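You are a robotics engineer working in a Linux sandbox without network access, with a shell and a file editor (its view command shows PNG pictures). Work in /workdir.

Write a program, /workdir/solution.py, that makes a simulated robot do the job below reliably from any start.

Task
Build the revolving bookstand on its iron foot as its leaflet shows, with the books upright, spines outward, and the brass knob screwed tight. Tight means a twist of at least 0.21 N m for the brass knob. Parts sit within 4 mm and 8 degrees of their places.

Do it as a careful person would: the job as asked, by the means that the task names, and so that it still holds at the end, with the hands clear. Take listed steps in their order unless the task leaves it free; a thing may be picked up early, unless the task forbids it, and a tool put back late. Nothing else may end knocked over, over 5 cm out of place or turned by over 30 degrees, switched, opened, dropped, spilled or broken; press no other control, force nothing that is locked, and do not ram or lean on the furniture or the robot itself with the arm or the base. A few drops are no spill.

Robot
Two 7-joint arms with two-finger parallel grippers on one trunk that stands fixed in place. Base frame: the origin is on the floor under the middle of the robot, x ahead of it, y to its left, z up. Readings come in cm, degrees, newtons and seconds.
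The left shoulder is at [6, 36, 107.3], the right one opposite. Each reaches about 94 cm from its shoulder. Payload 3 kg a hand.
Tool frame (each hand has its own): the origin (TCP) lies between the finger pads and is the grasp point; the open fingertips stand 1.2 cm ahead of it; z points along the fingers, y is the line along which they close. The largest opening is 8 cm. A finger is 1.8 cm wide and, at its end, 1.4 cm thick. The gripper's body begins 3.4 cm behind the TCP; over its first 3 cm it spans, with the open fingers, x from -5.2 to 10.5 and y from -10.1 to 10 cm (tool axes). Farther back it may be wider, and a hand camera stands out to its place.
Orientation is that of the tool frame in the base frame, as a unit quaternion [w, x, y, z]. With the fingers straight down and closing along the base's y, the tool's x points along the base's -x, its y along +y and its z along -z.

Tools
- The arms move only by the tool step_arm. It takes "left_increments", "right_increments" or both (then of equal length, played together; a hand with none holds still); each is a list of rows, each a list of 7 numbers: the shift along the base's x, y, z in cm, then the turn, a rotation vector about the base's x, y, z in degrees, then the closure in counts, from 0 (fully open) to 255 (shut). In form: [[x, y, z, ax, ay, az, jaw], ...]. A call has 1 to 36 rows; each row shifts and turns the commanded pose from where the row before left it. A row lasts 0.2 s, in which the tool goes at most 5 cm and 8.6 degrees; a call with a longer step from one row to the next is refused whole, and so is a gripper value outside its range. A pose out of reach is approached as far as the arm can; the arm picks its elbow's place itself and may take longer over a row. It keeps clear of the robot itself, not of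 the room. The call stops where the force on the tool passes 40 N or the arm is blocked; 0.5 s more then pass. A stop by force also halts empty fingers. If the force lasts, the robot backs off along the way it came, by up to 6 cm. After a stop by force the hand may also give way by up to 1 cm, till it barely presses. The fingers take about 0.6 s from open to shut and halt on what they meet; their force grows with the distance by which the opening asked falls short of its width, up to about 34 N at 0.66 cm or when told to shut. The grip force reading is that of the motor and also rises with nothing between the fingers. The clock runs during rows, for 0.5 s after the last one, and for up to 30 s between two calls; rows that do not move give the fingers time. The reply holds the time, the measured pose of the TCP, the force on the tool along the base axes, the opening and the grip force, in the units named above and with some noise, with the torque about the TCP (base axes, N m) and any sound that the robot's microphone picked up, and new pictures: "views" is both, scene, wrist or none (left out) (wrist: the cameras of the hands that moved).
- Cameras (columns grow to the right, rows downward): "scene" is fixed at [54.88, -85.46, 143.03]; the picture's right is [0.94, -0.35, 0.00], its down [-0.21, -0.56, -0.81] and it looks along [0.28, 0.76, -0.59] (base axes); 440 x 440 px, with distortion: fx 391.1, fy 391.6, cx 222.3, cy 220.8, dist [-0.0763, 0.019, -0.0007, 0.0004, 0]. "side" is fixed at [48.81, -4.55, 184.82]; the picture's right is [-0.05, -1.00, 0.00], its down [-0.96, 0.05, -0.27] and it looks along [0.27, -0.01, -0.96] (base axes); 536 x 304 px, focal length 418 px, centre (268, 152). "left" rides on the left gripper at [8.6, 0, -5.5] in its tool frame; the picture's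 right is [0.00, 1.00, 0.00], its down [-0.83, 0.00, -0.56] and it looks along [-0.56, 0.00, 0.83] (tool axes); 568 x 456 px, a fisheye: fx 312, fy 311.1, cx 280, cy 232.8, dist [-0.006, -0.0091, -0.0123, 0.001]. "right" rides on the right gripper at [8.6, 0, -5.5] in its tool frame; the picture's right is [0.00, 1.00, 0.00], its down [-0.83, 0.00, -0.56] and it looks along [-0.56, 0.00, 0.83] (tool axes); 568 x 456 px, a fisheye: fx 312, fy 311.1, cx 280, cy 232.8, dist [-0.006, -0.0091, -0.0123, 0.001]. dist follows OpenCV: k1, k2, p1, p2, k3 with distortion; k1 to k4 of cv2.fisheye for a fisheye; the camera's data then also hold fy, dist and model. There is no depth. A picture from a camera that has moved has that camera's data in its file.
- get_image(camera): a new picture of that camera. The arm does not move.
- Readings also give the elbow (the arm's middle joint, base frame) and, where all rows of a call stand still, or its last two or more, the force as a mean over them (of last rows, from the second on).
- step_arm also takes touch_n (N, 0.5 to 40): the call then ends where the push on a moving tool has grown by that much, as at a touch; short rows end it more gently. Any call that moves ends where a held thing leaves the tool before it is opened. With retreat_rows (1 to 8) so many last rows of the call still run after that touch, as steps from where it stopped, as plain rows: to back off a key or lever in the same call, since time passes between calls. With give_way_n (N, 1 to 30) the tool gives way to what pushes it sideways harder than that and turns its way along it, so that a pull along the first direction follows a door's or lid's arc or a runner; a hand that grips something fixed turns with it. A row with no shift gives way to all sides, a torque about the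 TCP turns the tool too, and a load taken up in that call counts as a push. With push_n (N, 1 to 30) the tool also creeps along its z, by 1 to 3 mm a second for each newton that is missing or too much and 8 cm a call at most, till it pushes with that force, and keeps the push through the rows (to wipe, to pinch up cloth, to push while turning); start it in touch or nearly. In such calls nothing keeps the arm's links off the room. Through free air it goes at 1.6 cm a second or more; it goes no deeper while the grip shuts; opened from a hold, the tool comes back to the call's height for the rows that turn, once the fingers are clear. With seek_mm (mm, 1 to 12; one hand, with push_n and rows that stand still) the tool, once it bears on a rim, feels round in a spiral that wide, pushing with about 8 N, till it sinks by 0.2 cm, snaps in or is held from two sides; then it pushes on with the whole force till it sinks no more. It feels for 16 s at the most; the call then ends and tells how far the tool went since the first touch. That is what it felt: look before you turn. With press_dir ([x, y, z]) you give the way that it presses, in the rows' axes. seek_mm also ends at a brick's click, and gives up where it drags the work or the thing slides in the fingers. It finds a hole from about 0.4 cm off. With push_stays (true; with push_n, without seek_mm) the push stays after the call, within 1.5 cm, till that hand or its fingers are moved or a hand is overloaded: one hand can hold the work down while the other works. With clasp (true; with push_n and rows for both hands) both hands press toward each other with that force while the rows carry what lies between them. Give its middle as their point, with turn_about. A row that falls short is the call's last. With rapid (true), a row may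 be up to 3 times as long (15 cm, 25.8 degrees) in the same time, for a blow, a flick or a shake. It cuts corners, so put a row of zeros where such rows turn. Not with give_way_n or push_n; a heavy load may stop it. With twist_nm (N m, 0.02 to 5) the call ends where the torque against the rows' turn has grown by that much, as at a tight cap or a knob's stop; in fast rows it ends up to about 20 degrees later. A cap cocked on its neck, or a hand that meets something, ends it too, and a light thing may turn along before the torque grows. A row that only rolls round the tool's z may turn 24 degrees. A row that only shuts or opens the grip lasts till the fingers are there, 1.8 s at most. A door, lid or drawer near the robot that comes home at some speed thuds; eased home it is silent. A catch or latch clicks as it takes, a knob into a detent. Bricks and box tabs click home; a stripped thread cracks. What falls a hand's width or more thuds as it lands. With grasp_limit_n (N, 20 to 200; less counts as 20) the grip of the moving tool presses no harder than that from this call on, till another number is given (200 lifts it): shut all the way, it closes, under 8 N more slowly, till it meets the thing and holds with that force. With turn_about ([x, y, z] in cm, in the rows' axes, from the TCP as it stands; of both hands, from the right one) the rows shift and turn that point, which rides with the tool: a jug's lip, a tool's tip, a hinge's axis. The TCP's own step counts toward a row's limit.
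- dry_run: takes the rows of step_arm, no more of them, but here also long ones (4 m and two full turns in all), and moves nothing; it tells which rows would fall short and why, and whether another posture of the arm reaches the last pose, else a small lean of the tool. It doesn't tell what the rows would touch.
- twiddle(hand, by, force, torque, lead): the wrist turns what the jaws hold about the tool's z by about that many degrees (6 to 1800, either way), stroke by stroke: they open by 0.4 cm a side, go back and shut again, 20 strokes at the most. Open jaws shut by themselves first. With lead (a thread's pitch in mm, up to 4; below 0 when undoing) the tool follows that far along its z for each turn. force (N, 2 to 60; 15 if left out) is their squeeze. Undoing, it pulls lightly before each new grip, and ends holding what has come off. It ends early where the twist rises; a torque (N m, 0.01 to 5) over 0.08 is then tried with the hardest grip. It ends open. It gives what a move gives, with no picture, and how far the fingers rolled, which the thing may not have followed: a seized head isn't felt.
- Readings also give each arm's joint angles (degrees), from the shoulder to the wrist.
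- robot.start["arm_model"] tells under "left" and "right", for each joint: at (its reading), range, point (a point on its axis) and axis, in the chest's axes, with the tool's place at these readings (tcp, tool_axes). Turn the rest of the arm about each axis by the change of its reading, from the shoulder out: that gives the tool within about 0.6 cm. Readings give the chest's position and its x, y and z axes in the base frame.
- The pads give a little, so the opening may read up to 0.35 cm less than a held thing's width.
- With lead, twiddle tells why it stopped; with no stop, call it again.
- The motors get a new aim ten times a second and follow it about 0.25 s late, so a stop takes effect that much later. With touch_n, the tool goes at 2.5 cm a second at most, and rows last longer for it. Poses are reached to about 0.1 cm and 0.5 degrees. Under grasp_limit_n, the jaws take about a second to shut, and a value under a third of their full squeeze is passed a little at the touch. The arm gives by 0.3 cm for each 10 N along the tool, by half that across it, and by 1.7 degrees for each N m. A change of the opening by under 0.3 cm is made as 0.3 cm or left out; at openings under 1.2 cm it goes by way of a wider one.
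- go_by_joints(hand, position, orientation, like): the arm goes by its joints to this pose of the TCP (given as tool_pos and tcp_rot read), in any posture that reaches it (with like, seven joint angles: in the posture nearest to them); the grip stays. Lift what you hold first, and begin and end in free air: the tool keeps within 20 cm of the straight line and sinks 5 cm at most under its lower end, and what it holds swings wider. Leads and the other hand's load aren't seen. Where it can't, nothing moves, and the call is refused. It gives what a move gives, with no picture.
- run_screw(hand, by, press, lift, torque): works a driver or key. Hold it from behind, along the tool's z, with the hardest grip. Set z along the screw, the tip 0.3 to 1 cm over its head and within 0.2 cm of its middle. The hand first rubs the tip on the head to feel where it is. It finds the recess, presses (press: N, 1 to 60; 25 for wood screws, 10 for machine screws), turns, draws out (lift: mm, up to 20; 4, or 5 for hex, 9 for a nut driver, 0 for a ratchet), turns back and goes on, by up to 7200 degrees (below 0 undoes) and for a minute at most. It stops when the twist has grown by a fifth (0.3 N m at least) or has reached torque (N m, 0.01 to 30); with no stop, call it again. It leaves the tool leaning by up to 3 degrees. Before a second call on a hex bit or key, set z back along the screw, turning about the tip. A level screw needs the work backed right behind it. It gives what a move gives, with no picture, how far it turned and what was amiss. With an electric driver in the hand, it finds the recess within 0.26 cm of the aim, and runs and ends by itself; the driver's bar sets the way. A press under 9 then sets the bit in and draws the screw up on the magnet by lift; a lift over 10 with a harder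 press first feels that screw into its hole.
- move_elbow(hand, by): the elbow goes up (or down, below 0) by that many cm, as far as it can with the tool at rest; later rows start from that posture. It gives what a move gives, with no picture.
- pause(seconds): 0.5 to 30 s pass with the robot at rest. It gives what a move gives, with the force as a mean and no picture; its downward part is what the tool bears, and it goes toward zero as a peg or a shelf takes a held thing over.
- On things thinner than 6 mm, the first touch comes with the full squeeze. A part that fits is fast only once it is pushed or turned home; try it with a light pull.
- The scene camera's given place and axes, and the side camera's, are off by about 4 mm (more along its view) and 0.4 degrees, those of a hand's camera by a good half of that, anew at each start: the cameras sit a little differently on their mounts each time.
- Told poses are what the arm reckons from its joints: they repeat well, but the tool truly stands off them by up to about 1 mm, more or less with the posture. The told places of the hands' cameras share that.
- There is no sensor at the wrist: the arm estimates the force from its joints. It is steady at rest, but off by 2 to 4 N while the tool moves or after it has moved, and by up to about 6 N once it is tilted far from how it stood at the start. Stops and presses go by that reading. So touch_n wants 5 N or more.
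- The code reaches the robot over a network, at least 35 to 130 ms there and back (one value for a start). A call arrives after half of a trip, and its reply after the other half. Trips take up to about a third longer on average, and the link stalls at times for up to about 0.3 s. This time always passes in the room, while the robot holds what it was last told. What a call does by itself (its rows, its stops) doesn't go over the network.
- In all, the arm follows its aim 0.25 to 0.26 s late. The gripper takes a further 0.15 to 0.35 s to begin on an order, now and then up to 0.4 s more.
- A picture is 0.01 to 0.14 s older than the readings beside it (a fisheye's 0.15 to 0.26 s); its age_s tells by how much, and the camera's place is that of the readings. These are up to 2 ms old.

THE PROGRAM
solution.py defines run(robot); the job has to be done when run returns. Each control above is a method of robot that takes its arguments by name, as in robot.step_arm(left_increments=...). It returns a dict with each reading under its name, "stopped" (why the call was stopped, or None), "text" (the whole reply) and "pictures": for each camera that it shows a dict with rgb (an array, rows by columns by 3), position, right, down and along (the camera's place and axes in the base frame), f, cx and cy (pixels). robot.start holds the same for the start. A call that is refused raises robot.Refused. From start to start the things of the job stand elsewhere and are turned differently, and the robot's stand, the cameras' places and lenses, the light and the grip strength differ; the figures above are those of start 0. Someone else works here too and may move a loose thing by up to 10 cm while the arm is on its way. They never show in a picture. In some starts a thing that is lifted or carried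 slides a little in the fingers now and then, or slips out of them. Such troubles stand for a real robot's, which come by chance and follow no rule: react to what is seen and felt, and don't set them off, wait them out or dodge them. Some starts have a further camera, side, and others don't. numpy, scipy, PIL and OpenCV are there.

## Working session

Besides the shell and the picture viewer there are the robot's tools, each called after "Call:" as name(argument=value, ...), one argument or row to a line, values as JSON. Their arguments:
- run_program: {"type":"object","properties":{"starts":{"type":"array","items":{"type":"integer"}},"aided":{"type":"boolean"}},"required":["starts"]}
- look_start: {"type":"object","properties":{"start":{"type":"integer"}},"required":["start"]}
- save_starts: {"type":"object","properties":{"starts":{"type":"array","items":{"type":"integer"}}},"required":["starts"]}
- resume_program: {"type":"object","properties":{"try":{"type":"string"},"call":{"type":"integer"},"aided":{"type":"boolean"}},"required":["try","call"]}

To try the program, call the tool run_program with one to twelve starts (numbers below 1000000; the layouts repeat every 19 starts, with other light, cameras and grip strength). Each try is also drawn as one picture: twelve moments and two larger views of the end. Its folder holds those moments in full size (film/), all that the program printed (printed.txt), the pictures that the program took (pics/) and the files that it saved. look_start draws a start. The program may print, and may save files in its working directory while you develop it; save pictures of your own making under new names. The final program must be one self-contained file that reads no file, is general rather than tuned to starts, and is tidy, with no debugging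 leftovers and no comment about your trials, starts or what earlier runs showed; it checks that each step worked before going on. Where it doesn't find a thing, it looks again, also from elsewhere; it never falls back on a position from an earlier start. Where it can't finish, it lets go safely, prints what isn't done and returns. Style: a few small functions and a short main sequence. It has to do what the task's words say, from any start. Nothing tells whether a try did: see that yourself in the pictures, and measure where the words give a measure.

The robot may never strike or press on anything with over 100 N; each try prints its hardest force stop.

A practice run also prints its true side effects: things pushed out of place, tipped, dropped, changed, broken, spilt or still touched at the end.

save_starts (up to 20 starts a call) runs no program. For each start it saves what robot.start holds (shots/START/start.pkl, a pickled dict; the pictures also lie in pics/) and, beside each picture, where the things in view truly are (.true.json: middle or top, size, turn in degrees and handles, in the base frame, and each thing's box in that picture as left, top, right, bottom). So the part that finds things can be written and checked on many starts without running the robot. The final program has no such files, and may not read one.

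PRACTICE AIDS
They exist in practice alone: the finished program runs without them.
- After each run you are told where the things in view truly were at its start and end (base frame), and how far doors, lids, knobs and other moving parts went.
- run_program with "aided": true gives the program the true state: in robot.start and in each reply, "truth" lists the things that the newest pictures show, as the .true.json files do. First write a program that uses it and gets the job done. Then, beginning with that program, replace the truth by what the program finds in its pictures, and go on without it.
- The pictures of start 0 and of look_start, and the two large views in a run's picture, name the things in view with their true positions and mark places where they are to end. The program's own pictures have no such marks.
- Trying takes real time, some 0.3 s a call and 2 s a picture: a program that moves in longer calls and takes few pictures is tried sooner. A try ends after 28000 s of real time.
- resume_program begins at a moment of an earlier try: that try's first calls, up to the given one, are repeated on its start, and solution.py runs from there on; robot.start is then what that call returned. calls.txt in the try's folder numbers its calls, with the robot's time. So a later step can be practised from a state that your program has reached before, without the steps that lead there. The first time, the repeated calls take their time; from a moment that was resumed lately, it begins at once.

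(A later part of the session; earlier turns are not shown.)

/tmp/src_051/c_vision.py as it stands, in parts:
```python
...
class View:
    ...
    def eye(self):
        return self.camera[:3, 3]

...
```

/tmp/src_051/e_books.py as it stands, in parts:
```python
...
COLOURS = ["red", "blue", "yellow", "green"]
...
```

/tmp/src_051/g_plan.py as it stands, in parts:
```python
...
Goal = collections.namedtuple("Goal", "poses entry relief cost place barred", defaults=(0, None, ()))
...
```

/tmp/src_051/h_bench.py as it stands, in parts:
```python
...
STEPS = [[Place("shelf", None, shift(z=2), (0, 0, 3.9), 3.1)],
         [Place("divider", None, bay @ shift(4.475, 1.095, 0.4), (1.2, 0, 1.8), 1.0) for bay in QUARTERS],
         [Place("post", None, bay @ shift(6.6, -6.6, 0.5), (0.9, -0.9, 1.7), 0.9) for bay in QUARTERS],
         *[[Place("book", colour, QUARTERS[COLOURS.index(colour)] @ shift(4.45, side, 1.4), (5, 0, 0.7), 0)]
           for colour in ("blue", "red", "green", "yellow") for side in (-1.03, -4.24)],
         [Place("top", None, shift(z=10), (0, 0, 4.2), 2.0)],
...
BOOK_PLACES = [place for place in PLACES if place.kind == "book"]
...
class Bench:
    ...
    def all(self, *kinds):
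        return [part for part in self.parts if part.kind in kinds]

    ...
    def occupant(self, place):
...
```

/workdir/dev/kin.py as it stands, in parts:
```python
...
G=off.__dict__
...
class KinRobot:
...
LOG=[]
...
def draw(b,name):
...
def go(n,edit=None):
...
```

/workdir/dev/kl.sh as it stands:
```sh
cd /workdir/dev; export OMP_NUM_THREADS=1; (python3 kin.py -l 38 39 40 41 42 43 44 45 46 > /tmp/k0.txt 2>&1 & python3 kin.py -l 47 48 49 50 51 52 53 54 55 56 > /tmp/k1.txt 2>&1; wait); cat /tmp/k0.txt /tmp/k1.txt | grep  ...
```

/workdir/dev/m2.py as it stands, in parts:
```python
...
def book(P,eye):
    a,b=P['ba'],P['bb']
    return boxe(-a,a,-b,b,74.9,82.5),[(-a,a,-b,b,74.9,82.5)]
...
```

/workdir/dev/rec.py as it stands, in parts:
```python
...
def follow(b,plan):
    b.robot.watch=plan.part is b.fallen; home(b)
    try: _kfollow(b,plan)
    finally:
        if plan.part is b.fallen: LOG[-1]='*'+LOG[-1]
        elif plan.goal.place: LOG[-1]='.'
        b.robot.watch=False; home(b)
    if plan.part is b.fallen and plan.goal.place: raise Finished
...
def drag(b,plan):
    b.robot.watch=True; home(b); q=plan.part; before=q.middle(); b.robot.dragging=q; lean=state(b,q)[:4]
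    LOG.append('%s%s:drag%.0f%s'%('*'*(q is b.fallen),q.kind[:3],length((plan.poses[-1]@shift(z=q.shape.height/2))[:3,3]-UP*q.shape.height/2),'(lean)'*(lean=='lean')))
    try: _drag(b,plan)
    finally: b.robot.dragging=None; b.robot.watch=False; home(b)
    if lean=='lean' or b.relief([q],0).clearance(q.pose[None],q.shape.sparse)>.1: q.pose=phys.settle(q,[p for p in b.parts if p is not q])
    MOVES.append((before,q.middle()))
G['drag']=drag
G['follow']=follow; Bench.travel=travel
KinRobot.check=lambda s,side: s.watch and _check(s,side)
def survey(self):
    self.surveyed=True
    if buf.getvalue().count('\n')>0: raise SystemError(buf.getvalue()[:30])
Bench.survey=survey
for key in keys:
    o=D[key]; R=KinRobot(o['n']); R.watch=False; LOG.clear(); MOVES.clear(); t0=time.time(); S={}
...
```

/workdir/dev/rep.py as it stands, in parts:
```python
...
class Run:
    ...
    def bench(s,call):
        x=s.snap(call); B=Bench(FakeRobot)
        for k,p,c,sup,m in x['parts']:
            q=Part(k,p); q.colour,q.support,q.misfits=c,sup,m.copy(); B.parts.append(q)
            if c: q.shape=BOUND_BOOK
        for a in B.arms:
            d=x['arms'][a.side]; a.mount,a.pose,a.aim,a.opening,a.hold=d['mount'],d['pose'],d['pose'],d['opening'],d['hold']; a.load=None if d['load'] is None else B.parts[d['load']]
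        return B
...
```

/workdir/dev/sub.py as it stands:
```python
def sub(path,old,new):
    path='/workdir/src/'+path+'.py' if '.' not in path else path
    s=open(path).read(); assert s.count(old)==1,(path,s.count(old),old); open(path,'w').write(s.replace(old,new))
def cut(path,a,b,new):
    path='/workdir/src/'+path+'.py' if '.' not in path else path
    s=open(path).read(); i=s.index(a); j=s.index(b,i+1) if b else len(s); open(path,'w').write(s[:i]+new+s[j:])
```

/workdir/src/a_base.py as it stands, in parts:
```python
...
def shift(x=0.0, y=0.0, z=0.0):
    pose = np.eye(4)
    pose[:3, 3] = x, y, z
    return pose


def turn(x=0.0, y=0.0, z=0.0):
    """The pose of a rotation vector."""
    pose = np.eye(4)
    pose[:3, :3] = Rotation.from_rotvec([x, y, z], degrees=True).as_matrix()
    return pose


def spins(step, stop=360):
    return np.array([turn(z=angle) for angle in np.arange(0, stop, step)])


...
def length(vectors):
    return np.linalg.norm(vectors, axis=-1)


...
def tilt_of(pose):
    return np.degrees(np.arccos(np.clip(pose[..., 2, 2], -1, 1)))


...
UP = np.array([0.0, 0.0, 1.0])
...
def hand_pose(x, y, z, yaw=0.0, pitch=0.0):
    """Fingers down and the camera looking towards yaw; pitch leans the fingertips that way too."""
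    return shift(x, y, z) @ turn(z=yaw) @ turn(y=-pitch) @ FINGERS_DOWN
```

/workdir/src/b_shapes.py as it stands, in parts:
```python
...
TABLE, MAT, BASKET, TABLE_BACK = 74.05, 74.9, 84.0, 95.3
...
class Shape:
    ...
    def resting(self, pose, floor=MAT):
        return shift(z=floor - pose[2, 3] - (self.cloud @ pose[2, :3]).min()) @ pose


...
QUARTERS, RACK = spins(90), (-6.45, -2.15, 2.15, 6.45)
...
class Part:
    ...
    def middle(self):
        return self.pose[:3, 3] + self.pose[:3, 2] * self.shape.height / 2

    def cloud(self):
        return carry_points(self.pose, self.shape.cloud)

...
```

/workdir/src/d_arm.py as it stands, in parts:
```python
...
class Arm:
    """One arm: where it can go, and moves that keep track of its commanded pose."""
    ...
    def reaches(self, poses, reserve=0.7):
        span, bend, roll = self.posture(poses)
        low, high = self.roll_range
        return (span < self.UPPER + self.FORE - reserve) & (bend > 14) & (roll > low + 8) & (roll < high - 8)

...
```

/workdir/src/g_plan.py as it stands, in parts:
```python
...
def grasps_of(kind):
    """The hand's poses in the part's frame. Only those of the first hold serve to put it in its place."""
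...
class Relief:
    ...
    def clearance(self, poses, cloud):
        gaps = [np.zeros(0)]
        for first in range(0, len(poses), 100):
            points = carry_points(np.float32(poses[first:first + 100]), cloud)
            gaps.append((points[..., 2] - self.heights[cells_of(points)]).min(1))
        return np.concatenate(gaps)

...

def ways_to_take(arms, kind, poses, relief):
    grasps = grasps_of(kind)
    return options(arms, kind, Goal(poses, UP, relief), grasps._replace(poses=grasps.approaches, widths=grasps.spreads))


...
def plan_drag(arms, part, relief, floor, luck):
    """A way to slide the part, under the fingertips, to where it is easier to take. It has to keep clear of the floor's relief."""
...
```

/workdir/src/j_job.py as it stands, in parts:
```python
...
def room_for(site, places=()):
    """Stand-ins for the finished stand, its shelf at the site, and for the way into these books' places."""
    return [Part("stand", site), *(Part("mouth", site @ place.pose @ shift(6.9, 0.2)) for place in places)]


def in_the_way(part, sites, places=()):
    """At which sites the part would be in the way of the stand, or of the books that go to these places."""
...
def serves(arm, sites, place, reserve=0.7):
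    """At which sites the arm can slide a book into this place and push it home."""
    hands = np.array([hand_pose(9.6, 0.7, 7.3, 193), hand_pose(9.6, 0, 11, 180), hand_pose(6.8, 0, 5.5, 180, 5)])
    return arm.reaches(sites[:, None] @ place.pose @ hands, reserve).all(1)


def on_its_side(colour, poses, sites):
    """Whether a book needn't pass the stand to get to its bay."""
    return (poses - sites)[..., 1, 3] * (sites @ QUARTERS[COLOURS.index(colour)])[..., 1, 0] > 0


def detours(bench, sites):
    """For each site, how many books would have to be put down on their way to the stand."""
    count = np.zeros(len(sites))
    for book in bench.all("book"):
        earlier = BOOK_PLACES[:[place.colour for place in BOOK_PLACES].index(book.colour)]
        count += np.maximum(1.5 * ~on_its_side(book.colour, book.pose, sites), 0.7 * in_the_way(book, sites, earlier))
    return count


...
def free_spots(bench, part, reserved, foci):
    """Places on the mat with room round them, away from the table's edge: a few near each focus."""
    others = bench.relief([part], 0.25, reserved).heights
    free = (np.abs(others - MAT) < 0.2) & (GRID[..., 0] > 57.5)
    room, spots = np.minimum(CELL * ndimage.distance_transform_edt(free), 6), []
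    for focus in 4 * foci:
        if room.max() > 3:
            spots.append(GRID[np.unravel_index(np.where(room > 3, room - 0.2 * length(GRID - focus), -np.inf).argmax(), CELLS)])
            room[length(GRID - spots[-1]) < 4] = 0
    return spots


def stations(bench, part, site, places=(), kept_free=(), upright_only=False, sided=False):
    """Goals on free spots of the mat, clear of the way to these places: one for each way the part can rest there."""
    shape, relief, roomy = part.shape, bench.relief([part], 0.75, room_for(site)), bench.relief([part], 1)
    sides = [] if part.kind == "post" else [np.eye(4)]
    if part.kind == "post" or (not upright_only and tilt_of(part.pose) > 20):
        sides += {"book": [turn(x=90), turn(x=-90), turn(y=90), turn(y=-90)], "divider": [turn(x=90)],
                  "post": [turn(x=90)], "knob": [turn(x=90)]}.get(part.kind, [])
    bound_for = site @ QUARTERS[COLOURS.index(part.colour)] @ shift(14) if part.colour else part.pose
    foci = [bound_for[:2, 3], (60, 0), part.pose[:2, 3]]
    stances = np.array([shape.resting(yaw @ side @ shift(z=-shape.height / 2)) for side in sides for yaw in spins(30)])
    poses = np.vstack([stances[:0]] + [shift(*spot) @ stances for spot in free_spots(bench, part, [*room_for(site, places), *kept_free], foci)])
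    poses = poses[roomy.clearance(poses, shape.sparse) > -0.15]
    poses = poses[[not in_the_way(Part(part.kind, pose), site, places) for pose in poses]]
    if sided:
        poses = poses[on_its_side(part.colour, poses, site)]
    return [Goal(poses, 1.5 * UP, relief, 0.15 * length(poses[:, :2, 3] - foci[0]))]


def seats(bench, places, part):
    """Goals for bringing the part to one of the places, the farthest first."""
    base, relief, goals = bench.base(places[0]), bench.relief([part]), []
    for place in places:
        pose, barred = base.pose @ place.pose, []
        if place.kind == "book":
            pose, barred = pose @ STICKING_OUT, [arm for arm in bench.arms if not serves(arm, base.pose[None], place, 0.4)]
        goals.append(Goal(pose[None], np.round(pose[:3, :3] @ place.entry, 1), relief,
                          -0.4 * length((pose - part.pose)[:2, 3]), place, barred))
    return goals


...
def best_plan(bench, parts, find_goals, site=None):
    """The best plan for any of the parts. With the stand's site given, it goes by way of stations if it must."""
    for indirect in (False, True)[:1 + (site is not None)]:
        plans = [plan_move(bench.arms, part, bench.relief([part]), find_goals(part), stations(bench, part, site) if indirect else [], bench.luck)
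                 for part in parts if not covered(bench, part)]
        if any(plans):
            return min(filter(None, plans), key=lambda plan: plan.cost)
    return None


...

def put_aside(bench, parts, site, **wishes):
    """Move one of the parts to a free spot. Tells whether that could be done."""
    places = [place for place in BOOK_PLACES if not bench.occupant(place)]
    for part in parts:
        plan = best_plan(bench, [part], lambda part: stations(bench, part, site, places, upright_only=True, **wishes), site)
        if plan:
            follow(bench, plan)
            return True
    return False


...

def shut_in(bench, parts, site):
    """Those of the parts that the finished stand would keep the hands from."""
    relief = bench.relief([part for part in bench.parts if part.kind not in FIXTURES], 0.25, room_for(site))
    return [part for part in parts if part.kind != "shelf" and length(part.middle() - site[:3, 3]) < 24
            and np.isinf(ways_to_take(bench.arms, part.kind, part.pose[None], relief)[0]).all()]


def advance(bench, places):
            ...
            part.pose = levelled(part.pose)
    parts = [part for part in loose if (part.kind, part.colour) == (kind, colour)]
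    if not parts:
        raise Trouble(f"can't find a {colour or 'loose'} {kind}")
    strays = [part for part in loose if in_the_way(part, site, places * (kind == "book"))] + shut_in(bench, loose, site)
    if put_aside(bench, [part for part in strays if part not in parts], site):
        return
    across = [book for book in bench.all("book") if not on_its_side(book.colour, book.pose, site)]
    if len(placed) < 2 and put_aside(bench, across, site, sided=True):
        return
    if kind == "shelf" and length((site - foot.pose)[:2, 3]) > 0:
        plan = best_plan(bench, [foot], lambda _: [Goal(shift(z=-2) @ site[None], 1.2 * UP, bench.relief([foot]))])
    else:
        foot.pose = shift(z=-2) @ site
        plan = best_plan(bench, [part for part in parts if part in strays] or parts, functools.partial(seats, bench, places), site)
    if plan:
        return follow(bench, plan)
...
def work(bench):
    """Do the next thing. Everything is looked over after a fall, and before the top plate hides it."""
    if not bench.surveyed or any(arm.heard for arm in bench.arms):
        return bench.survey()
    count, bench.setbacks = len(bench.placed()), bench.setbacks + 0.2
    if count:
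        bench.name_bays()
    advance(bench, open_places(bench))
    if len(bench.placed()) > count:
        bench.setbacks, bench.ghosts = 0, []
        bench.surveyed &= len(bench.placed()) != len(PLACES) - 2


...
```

```bash
cd /workdir/dev && cat > _e.py <<'E'
from sub import *
cut('j_job','def stations','def seats','''def stations(bench, part, site, places=(), kept_free=(), upright_only=False):
    """A goal of free spots on the mat, clear of the way to these places, with each way the part can rest there."""
    shape, relief, roomy = part.shape, bench.relief([part], 0.75, room_for(site)), bench.relief([part], 1)
    sides = [] if part.kind == "post" else [np.eye(4)]
    if part.kind == "post" or (not upright_only and tilt_of(part.pose) > 20):
        sides += {"book": [turn(x=90), turn(x=-90), turn(y=90), turn(y=-90)], "divider": [turn(x=90)],
                  "post": [turn(x=90)], "knob": [turn(x=90)]}.get(part.kind, [])
    bound_for = site @ QUARTERS[COLOURS.index(part.colour)] @ shift(14) if part.colour else part.pose
    foci = [bound_for[:2, 3], (60, 0), part.pose[:2, 3]]
    stances = np.array([shape.resting(yaw @ side @ shift(z=-shape.height / 2)) for side in sides for yaw in spins(30)])
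    poses = np.vstack([stances[:0]] + [shift(*spot) @ stances for spot in free_spots(bench, part, [*room_for(site, places), *kept_free], foci)])
    poses = poses[roomy.clearance(poses, shape.sparse) > -0.15]
    poses = poses[[not in_the_way(Part(part.kind, pose), site, places) for pose in poses]]
    costs = 0.15 * length(poses[:, :2, 3] - foci[0]) + 4 * (bench.relief([part], 2.75).clearance(poses, shape.sparse) < -3)
    return Goal(poses, 1.5 * UP, relief, costs)


def waiting_places(bench, site, kept_free, sided, part):
    """Goals out of the way of the work. A book is to be able to go from there straight to its bay."""
    goal = stations(bench, part, site, [place for place in BOOK_PLACES if not bench.occupant(place)], kept_free, True)
    if part.kind == "book":
        place = next(place for place in BOOK_PLACES if place.colour == part.colour)
        arms = [arm for arm in bench.arms if serves(arm, site[None], place, 0.4)] or bench.arms
        unhandy = np.isinf(ways_to_take(arms, "book", goal.poses, goal.relief, grasps_of("book").final)[0]).all((0, 2))
        across = np.where(on_its_side(part.colour, goal.poses, site), 0, np.inf if sided else 12)
        goal = goal._replace(costs=goal.costs + np.maximum(9 * unhandy, across))
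    return [goal]


''')
sub('j_job','''stations(bench, part, site) if indirect else []''','''[stations(bench, part, site)] if indirect else []''')
cut('j_job','def put_aside','def shut_in','''def put_aside(bench, parts, site, kept_free=(), sided=False):
    """Move one of the parts to a free spot, if sided on the side of its bay. Tells whether that could be done."""
    for part in parts:
        plan = best_plan(bench, [part], functools.partial(waiting_places, bench, site, kept_free, sided), site)
        if plan:
            follow(bench, plan)
            return True
    return False


def set_free(bench, part, loose, site):
    """Drag a fallen part that can't be taken into the open, or else take a book away from it. Tells whether either could be done."""
    overhead = [other for other in bench.parts if other.cloud()[:, 2].min() > part.cloud()[:, 2].max()]
    plan = plan_drag(bench.arms, part, bench.relief([part]), bench.relief([part, *overhead], 0), bench.luck)
    gaps = {book: length(book.middle() - part.middle()) for book in loose if book.kind == "book" and book is not part}
    near = sorted((book for book in gaps if gaps[book] < 14), key=gaps.get)
    if (not plan or tilt_of(part.pose) < 6) and put_aside(bench, near, site, [Part("clearing", shift(*part.middle()))]):
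        return True
    if plan:
        drag(bench, plan)
    return bool(plan)


''')
sub('g_plan','''def ways_to_take(arms, kind, poses, relief):''','''def ways_to_take(arms, kind, poses, relief, wanted=True):''')
sub('g_plan','''widths=grasps.spreads))''','''widths=grasps.spreads), wanted)''')
sub('kin.py','''G['follow']=follow
''','''G['follow']=follow
_drag0=G['drag']
def drag0(b,plan):
    if 'rec.py' not in sys.argv[0]: LOG.append('DRAG')
    return _drag0(b,plan)
G['drag']=drag0
''')
E
python3 _e.py; sh kl.sh
```

```text
38 cpu 31 carried 265 site [68. -3.] 63 Rb~ Rb~ Rb~ Rb~ Rfoo~ Lshe DD Rp Rp Rp(15) Rp Lb Lb Lb Lb~ Lb Rb Rb Rb Rb~ Rb Rtop(15) Rkno
39 cpu 32 carried 278 site [67. -3.] 69 Rb~ Rb~ Lkno~ Rb~ Rb~(30) Rfoo~(15) Lshe(15) DD Rp Rp Rp(15) Rp Lb Lb Lb Lb~ Lb Rb Rb Rb Rb~ Rb Rtop Lkno
40 cpu 32 carried 266 site [67.5 -3. ] 150 Rb~ Lb~ Rb~(30) Rb~(15) Rfoo~ Lshe(15) DD Rp Rp Rp(15) Rp Rb Rb Lb Lb Lb Lb Rb Rb~(30) Rb Rtop Rkno
41 cpu 31 carried 267 site [69. -3.] 150 Rb~ Rb~(15) Rb~ Rb~(30) Rfoo~(15) Lshe DD Rp Rp Rp(15) Rp Rb Rb Lb Lb Lb Lb Rb Rb~(15) Rb Rtop(15) Rkno
42 cpu 35 carried 284 site [67.5  2. ] 147 Lb~ Rb~ Rb~ Lb~ Rb~(15) Lb~(15) Rfoo~ Lshe(15) DD Rp Rp Rp(15) Rp Rb Rb Lb~ Lb Lb~(15) Lb Lb Lb~ Lb Rb Rb Rtop Rkno
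43 cpu 30 carried 265 site [68.5 -2. ] 150 Rb~ Lb~ Rb~ Rb~(15) Lb~(15) Rfoo~(15) Lshe DD Rp Rp Rp(15) Rp Rb Rb Lb Lb~ Lb Lb Lb~ Lb Rb Rb Rtop Rkno
44 cpu 31 carried 266 site [68.5  1. ] -39 Rb~(15) Lb~(30) Rb~(30) Lfoo~ Lshe DD Rp Rp Rp(15) Rp Lb Lb~(30) Lb~(15) Lb Rb Rb~ Rb~(15) Rb Rb Rb Rb Lb Rtop Rkno
    HIT ('carry', 'right', 'unreachable', 'roll') 2
    HIT ('carry>travel', 'right', 'unreachable', 'roll') 2
45 cpu 30 carried 267 site [67. -3.] -111 Rb~ Rb~ Rb~ Rb~(15) Rfoo~(30) Lshe(15) DD Rp Rp Rp(15) Rp Rb Rb Rb Rb Lb Lb Lb Lb~ Lb Rtop Rkno
46 cpu 33 carried 278 site [69. -3.] 60 Rb~ Rb~ Rb~ Lb~ Rfoo~(15) Lshe DD Rp Rp Rp(15) Rp Lb Lb~ Lb Lb Lb Rb~ Rb Rb~ Rb Rb Rb Rtop(15) Rkno~(15) Rkno
47 cpu 32 carried 275 site [68.5  2. ] -132 Lb~ Lb~ Rb~ Lb~(30) Rfoo~ Rb~ Lshe DD Rp Rp Rp(15) Rp Rb Rb Rb Rb Lb~ Lb Lb Lb Lb Rtop(15) Rkno
48 cpu 33 carried 289 site [69. -3.] 60 Rb~ Lb~ Lb~ Lkno~(15) Rb~ Lb~(30) Lb~ Rfoo~(30) Lshe DD Rp Rp Rp(15) Rp Lb Lb Lb Lb Rb Rb Rb Rb Rtop Lkno
49 cpu 31 carried 265 site [67.5 -1. ] 63 Rb~ Rb~ Lkno~ Lb~ Lb~(30) Rfoo~(30) Lshe DD Rp Rp Rp(15) Rp Lb Lb Lb Lb Rb Rb Rb Rb Rtop(15) Lkno
50 cpu 37 carried 269 site [69. -3.] 60 Rb~ Lb~ Rb~ Lkno~(15) Lb~(15) Lb~ Lfoo~(30) Lshe DD Rp Rp Rp(15) Rp Lb Lb Lb Lb Rb Rb Rb Rb Rtop(15) Lkno
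51 cpu 32 carried 269 site [68.5  1. ] 54 Lb~ Rb~ Lb~ Lb~ Rfoo~(15) Lshe Rb~(30) DD Rp Rp Rp(15) Rp Lb Lb Lb Lb Rb Rb Rb Rb Rtop Rkno
52 cpu 31 carried 283 site [68.5 -0. ] 51 Rb~ Rb~(60) Lb~ Rb~(30) Rfoo~ Lshe DD Rp Rp Rp(15) Rp Lb~ Lb Lb~ Lb~ Lb Lb Lb Rb Rb Rb Rb Rtop(15) Rkno
53 cpu 33 carried 280 site [69. -3.] 60 Rb~ Lb~ Rb~(30) Rb~ Rb~ Rb~(30) Rfoo~ Lshe DD Rp Rp Rp(15) Rp Lb Lb Lb Lb Rb Rb Rb Rb Rtop(15) Lkno
54 cpu 32 carried 291 site [68.5  2. ] 51 Rb~(15) Lb~(30) Rb~(15) Lfoo~(30) Lshe DD Rp Rp Rp(15) Rp Lb Lb Lb Lb~ Lb Rb Lb~ Rb Rb Rb~(15) Lb Rtop(15) Rkno
55 cpu 29 carried 269 site [68.5 -2. ] 54 Rb~ Rb~ Rb~(15) Rb~(30) Rfoo~ Lshe DD Rp Rp Rp(15) Rp Lb Lb~ Lb Lb Lb Rb Rb Rb Rb Rtop(15) Rkno
56 cpu 29 carried 264 site [69. -3.] 60 Rb~ Rb~(30) Rb~ Rb~(15) Rfoo~ Lshe DD Rp Rp Rp(15) Rp Lb~(30) Lb Lb Lb Lb Rb Rb~(30) Rb Rb Rb Rtop Rkno
```

```bash
cd /workdir/dev && cat > kv.py <<'E'
"""python3 kv.py layouts.. : layout before the books go in, with all aside moves"""
import kin
from kin import *
ims=[]
for n in map(int,sys.argv[1:]):
    S={}; f0=G['follow']
    def f(b,plan):
        if plan.part.kind=='post': S['p']=[(q,q.pose) for q in b.parts]
        return f0(b,plan)
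    G['follow']=f; R=go(n); G['follow']=f0
    for q,p in S['p']: q.pose=p
    draw(R.bench,n); ims.append(cv2.imread(f'/workdir/v/k{n}.png')[50:420,40:860])
cv2.imwrite('/workdir/v/a.png',np.vstack(ims))
E
OMP_NUM_THREADS=1 python3 kv.py 38 42 52 | cut -c1-100
```

```text
Done.
38 cpu 30 sim 1096 carried 265 calls 454 pics 179 site [68. -3.] 63 aside Rboo0 Rboo0 Rboo0 Rboo0 Rf
Done.
42 cpu 34 sim 1197 carried 284 calls 485 pics 183 site [67.5  2. ] 147 aside Lboo0 Rboo0 Rboo0 Lboo0
Done.
52 cpu 29 sim 1100 carried 283 calls 454 pics 175 site [68.5 -0. ] 51 aside Rboo0 Rboo0 Lboo0 Rboo0 
```

View /workdir/v/a.png

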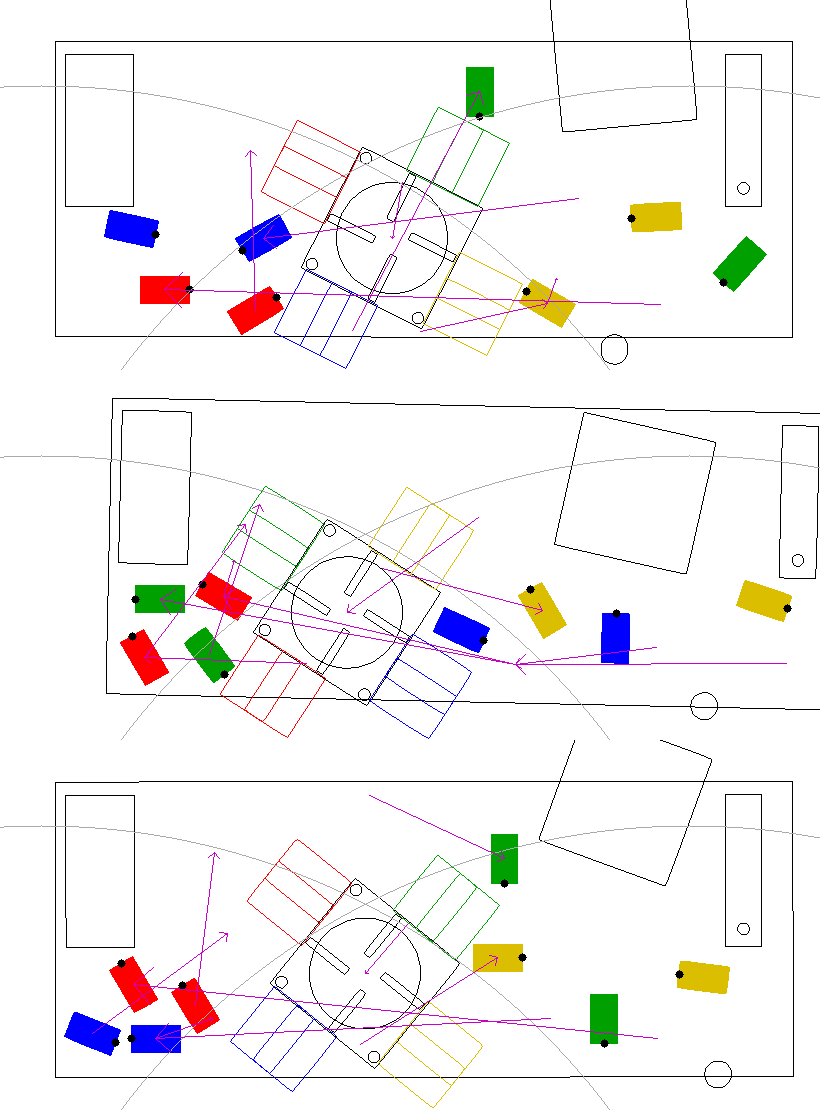

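```bash
cd /workdir/dev && cat > _e.py <<'E'
from sub import *
sub('j_job','''    goal = stations(bench, part, site, [place for place in BOOK_PLACES if not bench.occupant(place)], kept_free, True)
    if part.kind == "book":
        place = next(place for place in BOOK_PLACES if place.colour == part.colour)
        arms = [arm for arm in bench.arms if serves(arm, site[None], place, 0.4)] or bench.arms
''','''    places = places_up_to(part.colour) if part.colour else BOOK_PLACES
    goal = stations(bench, part, site, [place for place in places if not bench.occupant(place)], kept_free, True)
    if part.colour:
        arms = [arm for arm in bench.arms if serves(arm, site[None], places[-1], 0.4)] or bench.arms
''')
sub('j_job','''        earlier = BOOK_PLACES[:[place.colour for place in BOOK_PLACES].index(book.colour)]
''','''        earlier = places_up_to(book.colour)[:-2]
''')
sub('j_job','''def on_its_side''','''def places_up_to(colour):
    return BOOK_PLACES[:[place.colour for place in BOOK_PLACES].index(colour) + 2]


def on_its_side''')
sub('j_job','''len(placed) < 2 and''','''len(placed) == 1 and''')
E
python3 _e.py; sh kl.sh
```

```text
38 cpu 29 carried 266 site [68. -3.] 63 Rb~ Rb~ Rfoo~ Lshe Rb~ Rb~(30) DD Rp Rp Rp(15) Rp Lb Rb Lb Lb~ Lb Rb Rb Rb Rb~ Rb Rtop(15) Rkno
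39 cpu 32 carried 284 site [67. -3.] 69 Rb~ Rb~ Lkno~ Rfoo~(15) Lshe(15) Rb~ Rb~ Lb~ DD Rp Rp Rp(15) Rp Lb Lb Lb Lb~ Lb Rb Rb Rb Rb~ Rb Rtop Lkno
40 cpu 32 carried 281 site [67.5 -3. ] 144 Rb~ Lb~ Rfoo~ Lshe(15) Rb~(15) Rb~ Lb~(45) DD Rp Rp Rp Rp(15) Rb Rb Lb Lb~ Lb Lb Lb~(15) Lb Rb Rb~(30) Rb Rtop Rkno
    HIT ('carry>travel', 'left', 'unreachable', 'span') 5
41 cpu 27 carried 267 site [69. -3.] 150 Rb~ Rfoo~(15) Lshe Rb~(15) Rb~ Rb~(15) DD Rp Rp Rp(15) Rp Rb Rb Lb Lb Lb Lb Rb Rb~(15) Rb Rtop(15) Rkno
42 cpu 31 carried 265 site [67.5  2. ] 147 Lb~ Rb~ Rfoo~ Lshe(15) Rb~(15) DD Rp Rp Rp(15) Rp Rb Rb~ Rb Lb Lb Rb~ Lb Lb~ Lb Rb Rb Rtop Rkno
43 cpu 31 carried 269 site [68.5 -2. ] 150 Rb~ Lb~ Rb~ Rfoo~(15) Lshe Rb~(15) Lb~(15) DD Rp Rp Rp(15) Rp Rb Rb Lb Lb Lb Lb~ Lb Rb Rb Rtop Rkno
no way to take the blue bk to its place
Not in place: blue bk, red bk, red bk, green bk, green bk, yellow bk, yellow bk, top, knob
44 cpu 32 carried 127 site [68.5  1. ] -129 Rb~(15) Lfoo~ Lshe Lb~(15) DD Rp Rp Rp(15) Rp Rb Lb~ DRAG DRAG DRAG DRAG DRAG DRAG DRAG DRAG DRAG DRAG DRAG DRAG DRAG DRAG
    HIT ('', 'left', 'unreachable', 'span') 2
    HIT ('tour>park', 'left', 'unreachable', 'span') 2
    HIT ('drag', 'left', 'hand', 'bk') 307
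45 cpu 28 carried 265 site [67. -3.] -111 Rb~ Rb~ Rfoo~(30) Lshe(15) Rb~(15) Rb~ DD Rp Rp Rp(15) Rp Rb Rb Rb Rb Lb Lb Lb Lb~ Lb Rtop Rkno
46 cpu 27 carried 262 site [69. -3.] 60 Rb~ Rfoo~(15) Lshe Rb~ Rb~(30) Lb~ DD Rp Rp Rp(15) Rp Lb Lb Lb Lb Rb Rb~ Rb Rb Rb Rtop(15) Rkno~(15) Rkno
47 cpu 30 carried 275 site [68.5  2. ] -132 Lb~ Rfoo~ Rb~ Lshe Rb~(30) Rb~(15) Lb~(30) DD Rp Rp Rp(15) Rp Rb Rb Rb Rb Lb~ Lb Lb~(15) Lb Lb Lb Rtop(15) Rkno
48 cpu 34 carried 306 site [69. -3.] 60 Rb~ Lb~ Lb~ Lkno~(15) Rfoo~(30) Lshe Lb~ Rb~(30) Rb~ Lb~ DD Rp Rp Rp(15) Rp Lb Lb Lb Lb Rb Rb~(15) Rb Rb Rb Rtop Lkno
49 cpu 29 carried 268 site [67.5 -1. ] 63 Rb~ Rb~ Lkno~ Rfoo~(30) Lshe Lb~ Lb~(30) DD Rp Rp Rp(15) Rp Lb Lb Lb Lb Rb Rb Rb Rb Rtop(15) Lkno
50 cpu 34 carried 268 site [69. -3.] 60 Rb~ Lb~ Rfoo~(30) Lshe Lkno~(15) Rb~(15) Rb~ Lb~ DD Rp Rp Rp(15) Rp Lb Lb Lb Lb Rb Rb~(15) Rb Rb Rb Rtop(15) Lkno
51 cpu 33 carried 285 site [68.5  1. ] 54 Lb~ Rb~ Rfoo~(15) Lshe Lb~ Lb~(15) DD Rp Rp Rp(15) Rp Lb Lb Lb Rb~ Rb~ Rb~ Lb~(30) Lb Rb Rb Rb Rb Rtop Rkno
52 cpu 26 carried 262 site [68.5 -0. ] 51 Rb~ Rb~(60) Rfoo~ Lshe Lb~ Lb~(30) DD Rp Rp Rp(15) Rp Lb Lb Lb Lb Rb Rb Rb Rb Rtop(15) Rkno
53 cpu 34 carried 278 site [69. -3.] 60 Rb~ Lb~ Rb~(30) Rb~ Rfoo~ Lshe Rb~ Rb~(30) DD Rp Rp Rp(15) Rp Lb Lb Lb Lb Rb Rb Rb Rb Rtop(15) Lkno
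54 cpu 29 carried 286 site [68.5  2. ] 51 Lfoo~(30) Lshe Rb~(15) Lb~(30) Rb~(30) DD Rp Rp Rp(15) Rp Lb Lb Lb Lb~ Lb Rb Lb~ Rb Rb Rb~(15) Lb Rtop(15) Rkno
55 cpu 29 carried 269 site [68.5 -2. ] 54 Rb~ Rb~ Rfoo~ Lshe Rb~(30) DD Rp Rp Rp(15) Rp Lb Lb~ Lb Lb Rb~ Lb Rb Rb Rb Rb Rtop(15) Rkno
56 cpu 26 carried 277 site [69. -3.] 60 Rb~ Rfoo~ Lshe Rb~(30) Rb~ Rb~(15) DD Rp Rp Rp(15) Rp Lb~(30) Lb Lb Lb Lb Rb Rb~(15) Rb Rb Rb Rtop Rkno
```

```bash
cd /workdir/dev && OMP_NUM_THREADS=1 python3 kv.py 44 51 54 | cut -c1-60 | grep -v HIT; for n in 44 51; do python3 kin.py -v $n 2>&1 | grep boo | head -12| cut -c1-90; done
```

```text
no way to take the blue book to its place
Not in place: blue book, red book, red book, green book, gre
44 cpu 30 sim 777 carried 127 calls 335 pics 128 site [68.5 
Done.
51 cpu 32 sim 1169 carried 285 calls 473 pics 179 site [68.5
Done.
54 cpu 28 sim 1150 carried 286 calls 452 pics 171 site [68.5
Rboo:aside(15) cost 13.6 [60.19  3.13 74.76] -> [ 86.75 -13.25  74.9 ] t=51
Lboo:aside(15) cost 9.6 [ 64.74 -21.84  74.76] -> [83.5  12.75 74.9 ] t=140
Rboo:ok cost -6.6 [ 60.66 -14.94  74.75] -> [72.86 -3.86 78.3 ] t=400
Lboo:aside cost 4.7 [65.09 24.17 74.78] -> [86.   22.25 74.9 ] t=438
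no way to take the blue book to its place
Not in place: blue book, red book, red book, green book, green book, yellow book, yellow b
44 cpu 30 sim 777 carried 127 calls 335 pics 128 site [68.5  1. ] -129 aside Rboo0 Lfoo0 L
    HIT ('drag', 'left', 'hand', 'book') 307
Lboo:aside cost 2.0 [65.1  13.46 74.74] -> [65.75 19.   74.9 ] t=51
Rboo:aside cost 1.9 [60.21  1.26 74.73] -> [ 71.25 -13.5   74.9 ] t=78
Lboo:aside cost 5.9 [ 63.29 -20.11  74.77] -> [73.25 15.75 74.9 ] t=169
Lboo:aside(15) cost 12.6 [68.35 29.35 74.79] -> [ 66.75 -20.    74.9 ] t=193
Lboo:ok cost -8.9 [60.82 27.57 74.75] -> [63.89  5.62 78.3 ] t=471
Lboo:ok cost -4.2 [73.25 15.75 74.9 ] -> [65.77  8.22 78.3 ] t=527
Lboo:ok cost -6.1 [65.75 19.   74.9 ] -> [73.12  5.61 78.3 ] t=577
Rboo:aside cost 3.3 [ 65.04 -38.61  74.82] -> [ 82.  -13.   74.9] t=615
Rboo:aside cost 5.0 [ 65.03 -26.6   74.78] -> [ 79.  -36.   74.9] t=647
Rboo:aside cost 26.8 [ 65.04 -32.62  74.83] -> [ 68.25 -27.75  74.9 ] t=670
Lboo:aside(30) cost 6.4 [ 68.25 -27.75  74.9 ] -> [77.  13.  74.9] t=691
Lboo:ok cost -1.3 [77.  13.  74.9] -> [75.72  3.73 78.3 ] t=734
```

View /workdir/v/a.png

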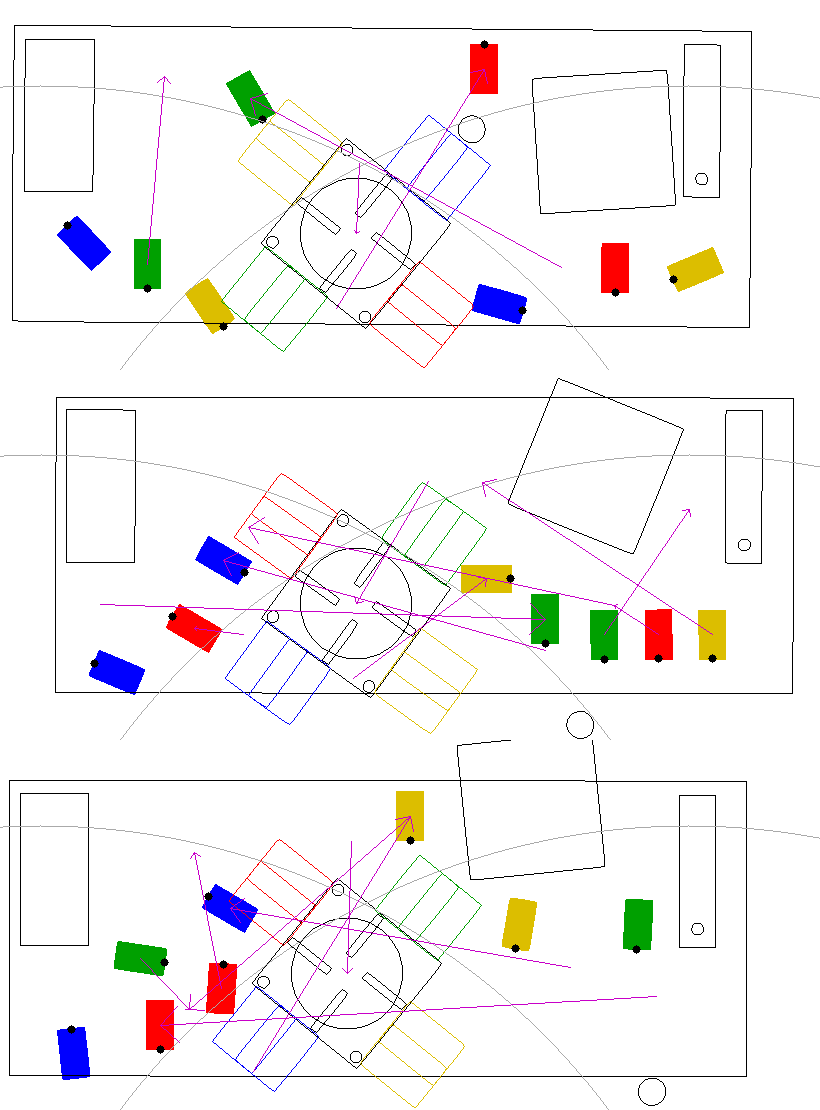

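```bash
cd /workdir/dev && cat > _e.py <<'E'
from sub import *
sub('j_job','''    shape, relief, roomy = part.shape, bench.relief([part], 0.75, room_for(site)), bench.relief([part], 1)
''','''    shape, relief, roomy = part.shape, bench.relief([part], 0.75), bench.relief([part], 1)
''')
cut('j_job','def waiting_places','def seats','''def waiting_places(bench, site, kept_free, sided, part):
    """Goals out of the way of the work, where the finished stand won't keep the hands from the part.
    A book is to be able to go from there straight to its bay."""
    places = places_up_to(part.colour) if part.colour else BOOK_PLACES
    goal = stations(bench, part, site, [place for place in places if not bench.occupant(place)], kept_free, True)
    taking = ways_to_take(bench.arms, part.kind, goal.poses, bench.relief([part], 0.75, room_for(site)))[0]
    taking += 9 * ~grasps_of(part.kind).final
    if part.colour:
        taking += 9 * ~np.array([serves(arm, site[None], places[-1], 0.4) for arm in bench.arms])[:, None]
        taking += np.where(on_its_side(part.colour, goal.poses, site), 0, np.inf if sided else 9)[:, None]
    return [goal._replace(costs=goal.costs + taking.min((0, 2)))]


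''')
sub('j_job','bench.setbacks + 0.2','bench.setbacks + 0.1')
sub('j_job','''    for focus in 4 * foci:''','''    for focus in foci * (5 if bench.setbacks < 1.4 else 10):''')
E
python3 _e.py; sh kl.sh
```

```text
38 cpu 31 carried 264 site [68. -3.] 63 Rb~ Rb~ Rfoo~ Lshe Rb~ Rb~(30) DD Rp Rp Rp(15) Rp Lb Lb Lb Lb~ Lb Rb Rb Rb Rb~ Rb Rtop(15) Rkno
39 cpu 38 carried 291 site [67. -3.] 69 Rb~ Rb~ Lkno~ Rfoo~(15) Lshe(15) Rb~ Rb~(15) DD Rp Rp Rp(15) Rp Lb Lb Lb~ Lb Lb~ Lb Rb Rb Rb Rb~ Rb Rtop Lkno
40 cpu 31 carried 271 site [67.5 -3. ] 144 Rb~ Lb~ Rfoo~ Lshe(15) Rb~(15) Rb~(30) DD Rp Rp Rp Rp(15) Rb Rb Lb Lb Lb Lb~(15) Lb Rb Rb~(30) Rb Rtop Rkno
41 cpu 27 carried 262 site [69. -3.] 150 Rb~ Rfoo~(15) Lshe Rb~(15) Rb~ Rb~ DD Rp Rp Rp(15) Rp Rb Rb Lb Lb Lb Lb Rb Rb Rtop(15) Rkno
42 cpu 32 carried 269 site [67.5  2. ] 147 Lb~ Rb~ Rfoo~ Lshe(15) Rb~(15) DD Rp Rp Rp(15) Rp Rb Rb~ Rb Lb Lb Rb~ Lb Lb~ Lb Rb Rb Rtop Rkno
43 cpu 32 carried 267 site [68.5 -2. ] 150 Rb~ Lb~ Rb~ Rfoo~(15) Lshe Rb~(15) Lb~(15) DD Rp Rp Rp(15) Rp Rb Rb Lb Lb Lb Lb~ Lb Rb Rb Rtop Rkno
44 cpu 30 carried 283 site [68.5  1. ] -129 Rb~ Lfoo~ Lshe Lb~(30) Rb~(15) Rb~ Lb~(30) Lb~(15) DD Rp Rp Rp(15) Rp Rb Rb~(15) Rb Rb Rb~(15) Rb Lb Lb Lb Lb Rtop Rkno
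45 cpu 30 carried 271 site [67. -3.] -111 Rb~ Rb~ Rfoo~(30) Lshe(15) Rb~(15) Rb~ DD Rp Rp Rp(15) Rp Rb Rb Rb Rb Lb Lb Lb Lb~ Lb Rtop Rkno
46 cpu 30 carried 265 site [69. -3.] 60 Rb~ Rfoo~(15) Lshe Rb~ Rb~(30) Lb~ DD Rp Rp Rp(15) Rp Lb Rb Lb Lb Rb Rb~ Rb Rb Rb Rtop(15) Rkno~(15) Rkno
47 cpu 31 carried 268 site [68.5  2. ] -132 Lb~ Rfoo~ Rb~ Lshe Rb~(30) Rb~(15) Rb~(30) DD Rp Rp Rp(15) Rp Rb Rb Rb Rb Lb~ Lb Lb Lb Lb Rtop(15) Rkno
48 cpu 39 carried 293 site [67.  3.] 39 Rb~ Lb~ Lb~ Rkno~ Rfoo~(30) Lshe Rb~(30) Lb~ DD~ Rdiv(30) Rp Rp Rp(15) Rp Lb Lb Lb Lb Rb Rb~ Rb Rb Rb Rtop Rkno
49 cpu 33 carried 271 site [67.5 -1. ] 63 Rb~ Rb~ Lkno~ Rfoo~(30) Lshe Lb~ Lb~(30) DD Rp Rp Rp(15) Rp Lb Lb Lb Lb Rb Rb Rb Rb Rtop(15) Lkno
50 cpu 42 carried 278 site [69. -3.] 60 Rb~ Lb~ Rfoo~(30) Lshe Lkno~(15) Rb~ Rb~ Lb~ DD Rp Rp Rp(15) Rp Lb Lb Lb Lb Rb Rb Rb Rb Rtop(15) Lkno
51 cpu 30 carried 265 site [68.5  1. ] 54 Lb~ Rb~ Rfoo~(15) Lshe Lb~ Lb~ Rb~(30) DD Rp Rp Rp(15) Rp Lb Lb Lb Lb Rb Rb Rb Rb Rtop Rkno
52 cpu 28 carried 262 site [68.5 -0. ] 51 Rb~ Rb~(60) Rfoo~ Lshe Lb~ Lb~(30) DD Rp Rp Rp(15) Rp Lb Lb Lb Lb Rb Rb Rb Rb Rtop(15) Rkno
53 cpu 35 carried 268 site [69. -3.] 60 Rb~ Lb~ Rb~(30) Rb~ Rfoo~ Lshe Rb~ Rb~(30) DD Rp Rp Rp(15) Rp Lb Lb Lb Lb Rb Rb Rb Rb Rtop(15) Lkno
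54 cpu 31 carried 307 site [68.5  2. ] 51 Lfoo~(30) Lshe Rb~(15) Rb~(15) Lb~(15) Rb~(15) DD Rp Rp Rp(15) Rp Lb Lb Lb Lb~ Lb Rb~(30) Rb Rb Rb Rb~(15) Lb Rtop(15) Rkno
55 cpu 30 carried 269 site [68.5 -2. ] 54 Rb~ Rb~ Rfoo~ Lshe Rb~(15) Rb~(15) DD Rp Rp Rp(15) Rp Lb Lb~ Lb Lb Lb Rb Rb Rb Rb Rtop(15) Rkno
56 cpu 28 carried 274 site [69. -3.] 60 Rb~ Rfoo~ Lshe Rb~(30) Rb~ Rb~(15) DD Rp Rp Rp(15) Rp Lb~(30) Lb Lb Lb Lb Rb Rb~(15) Rb Rb Rb Rtop Rkno
```

```bash
cd /workdir/dev && for n in 48 54 44; do python3 kin.py -v $n 2>&1 | grep -E "aside|div" | cut -c1-90; done
```

```text
Rboo:aside cost 7.5 [63.54 -2.1  74.85] -> [ 69.25 -28.    74.9 ] t=51
Lboo:aside cost 12.9 [69.74 11.04 74.87] -> [62.75 17.   74.9 ] t=76
Lboo:aside cost 18.8 [79.45 10.11 74.87] -> [61.5 -8.5 74.9] t=108
Rkno:aside cost 23.0 [ 71.44 -10.61  74.87] -> [ 75.25 -10.25  74.9 ] t=138
Rfoo:aside(30) cost 4.2 [84.19 -4.11 74.9 ] -> [67.   3.  74.9] t=169
Rboo:aside(30) cost 9.2 [ 62.97 -27.04  74.86] -> [73.25 18.75 74.9 ] t=234
Lboo:aside cost 3.2 [ 64.39 -14.94  74.88] -> [65.75 25.75 74.9 ] t=268
Ldiv:ok cost -16.3 [84.91 35.16 74.95] -> [64.21 -0.67 77.3 ] t=303
Ldiv:ok cost -13.6 [80.41 35.2  75.05] -> [63.33  5.79 77.3 ] t=331
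Ldiv:ok cost -11.6 [76.05 35.17 74.92] -> [69.79  6.67 77.3 ] t=358
Ldiv:aside cost 7.9 [71.82 35.04 75.  ] -> [78.25 12.5  74.9 ] t=388
Rdiv:ok(30) cost -0.9 [78.25 12.5  74.9 ] -> [70.67  0.21 77.3 ] t=413
Rboo:aside cost 11.9 [61.5 -8.5 74.9] -> [ 68.25 -13.25  74.9 ] t=773
48 cpu 38 sim 1161 carried 293 calls 468 pics 179 site [67.  3.] 39 aside Rboo0 Lboo0 Lboo
Lfoo:aside(30) cost 4.0 [83.13  1.52 74.8 ] -> [68.5  2.  74.9] t=49
Rboo:aside(15) cost 11.2 [ 65.96 -32.34  74.76] -> [62.75 22.75 74.9 ] t=105
Rboo:aside(15) cost 8.8 [ 69.14 -22.83  74.73] -> [75.75 15.   74.9 ] t=139
Lboo:aside(15) cost 32.0 [70.16 24.96 74.84] -> [78.   -7.25 74.9 ] t=167
Rboo:aside(15) cost 20.7 [57.67 12.43 74.75] -> [86.  -5.  74.9] t=197
Ldiv:ok cost -15.8 [82.25 34.61 74.92] -> [66.53 -2.17 77.3 ] t=228
Ldiv:ok cost -13.9 [77.82 34.58 74.91] -> [72.67  0.03 77.3 ] t=266
Ldiv:ok cost -12.8 [73.58 34.55 75.02] -> [64.33  3.97 77.3 ] t=296
Ldiv:ok cost -6.5 [86.45 34.51 75.04] -> [70.47  6.17 77.3 ] t=329
Lboo:aside cost 7.5 [66.84 15.93 74.86] -> [81.5 15.  74.9] t=637
Rboo:aside(30) cost 26.1 [78.   -7.25 74.9 ] -> [64.5 19.5 74.9] t=704
Rboo:aside(15) cost 15.1 [86.  -5.  74.9] -> [64.5 19.5 74.9] t=873
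54 cpu 28 sim 1178 carried 307 calls 463 pics 175 site [68.5  2. ] 51 aside Lfoo0 Rboo1 Rb
Rboo:aside cost 12.7 [60.19  3.13 74.76] -> [ 73.25 -15.5   74.9 ] t=51
Lfoo:aside cost 0.0 [76.28  0.57 74.79] -> [68.5  1.  74.9] t=78
Lboo:aside(30) cost 31.7 [67.42 31.23 74.78] -> [83.  -4.5 74.9] t=146
Rboo:aside(15) cost 14.9 [83.  -4.5 74.9] -> [ 87.   -13.75  74.9 ] t=167
Rboo:aside cost 24.0 [ 64.49 -36.72  74.8 ] -> [79.25 -6.   74.9 ] t=196
Lboo:aside(30) cost 7.6 [79.25 -6.   74.9 ] -> [84.25 16.   74.9 ] t=221
Lboo:aside(15) cost 11.1 [ 64.74 -21.84  74.76] -> [86.  24.5 74.9] t=251
Ldiv:ok cost -16.2 [83.7  34.05 75.04] -> [66.53 -3.17 77.3 ] t=278
Ldiv:ok cost -14.1 [79.41 33.99 74.87] -> [72.67 -0.97 77.3 ] t=310
Ldiv:ok cost -13.2 [75.16 34.06 74.88] -> [64.33  2.97 77.3 ] t=341
Ldiv:ok cost -7.0 [88.03 33.98 74.91] -> [70.47  5.17 77.3 ] t=374
Rboo:aside(15) cost 15.4 [ 87.   -13.75  74.9 ] -> [ 68.   -37.25  74.9 ] t=557
Rboo:aside(15) cost 11.2 [ 73.25 -15.5   74.9 ] -> [ 74.5 -14.5  74.9] t=661
44 cpu 27 sim 1112 carried 283 calls 465 pics 179 site [68.5  1. ] -129 aside Rboo0 Lfoo0 
```

```bash
cd /workdir/dev && cat > _b.py <<'E'
import kin
from kin import *
for n in (38,45):
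    R=KinRobot(n); arms=[Arm(R,s) for s in('left','right')]; print([a.shoulder for a in arms])
    for x in np.arange(67,71,.5):
        row=[]
        for y in range(-5,5):
            sites=shift(x,y,MAT+2)@spins(3,90)
            ok=np.all([np.where((sites@p.pose)[:,1,0]>0,*[serves(a,sites,p,1.4) for a in arms]) for p in BOOK_PLACES],0)
            ok&=np.all([arms[0].reaches(sites@p.pose@hand_pose(0,0,9.4,180)) for p in STEPS[1]],0)
            a=np.nonzero(ok)[0]*3; row.append('%d-%d/%d'%(a.min(),a.max(),len(a)) if len(a) else '-')
        print(x,*['%9s'%r for r in row])
E
python3 _b.py
```

```text
[array([  5.99,  36.  , 107.3 ]), array([  5.99, -36.  , 107.3 ])]
67.0   57-72/6   54-72/7   54-69/6   51-66/6   48-66/7   48-63/6   45-60/6   45-60/6   42-57/6   42-54/5
67.5   57-72/6   57-69/5   54-66/5   54-66/5   51-63/5   51-60/4   48-60/5   45-57/5   45-54/4   42-54/5
68.0   60-69/4   60-66/3   57-63/3   54-63/4   54-60/3   51-57/3   51-57/3   48-54/3   48-54/3   45-51/3
68.5   63-66/2   60-63/2   60-60/1   57-60/2   57-57/1   54-57/2   54-54/1   51-51/1   48-51/2   48-48/1
69.0   63-63/1         -   60-60/1         -         -         -         -         -         -         -
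69.5         -         -         -         -         -         -         -         -         -         -
70.0         -         -         -         -         -         -         -         -         -         -
70.5         -         -         -         -         -         -         -         -         -         -
[array([  5.99,  36.  , 107.31]), array([  5.99, -36.  , 107.31])]
67.0   57-72/6   54-72/7   54-69/6   51-66/6   48-66/7   48-63/6   45-60/6   45-60/6   42-57/6   42-54/5
67.5   57-72/6   57-69/5   54-66/5   54-66/5   51-63/5   51-60/4   48-60/5   45-57/5   45-54/4   42-54/5
68.0   60-69/4   60-66/3   57-63/3   54-63/4   54-60/3   51-57/3   51-57/3   48-54/3   48-54/3   45-51/3
68.5   63-66/2   60-63/2   60-60/1   57-60/2   57-57/1   54-57/2   54-54/1   51-51/1   48-51/2   48-48/1
69.0   63-63/1         -   60-60/1         -         -         -         -         -         -         -
69.5         -         -         -         -         -         -         -         -         -         -
70.0         -         -         -         -         -         -         -         -         -         -
70.5         -         -         -         -         -         -         -         -         -         -
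```

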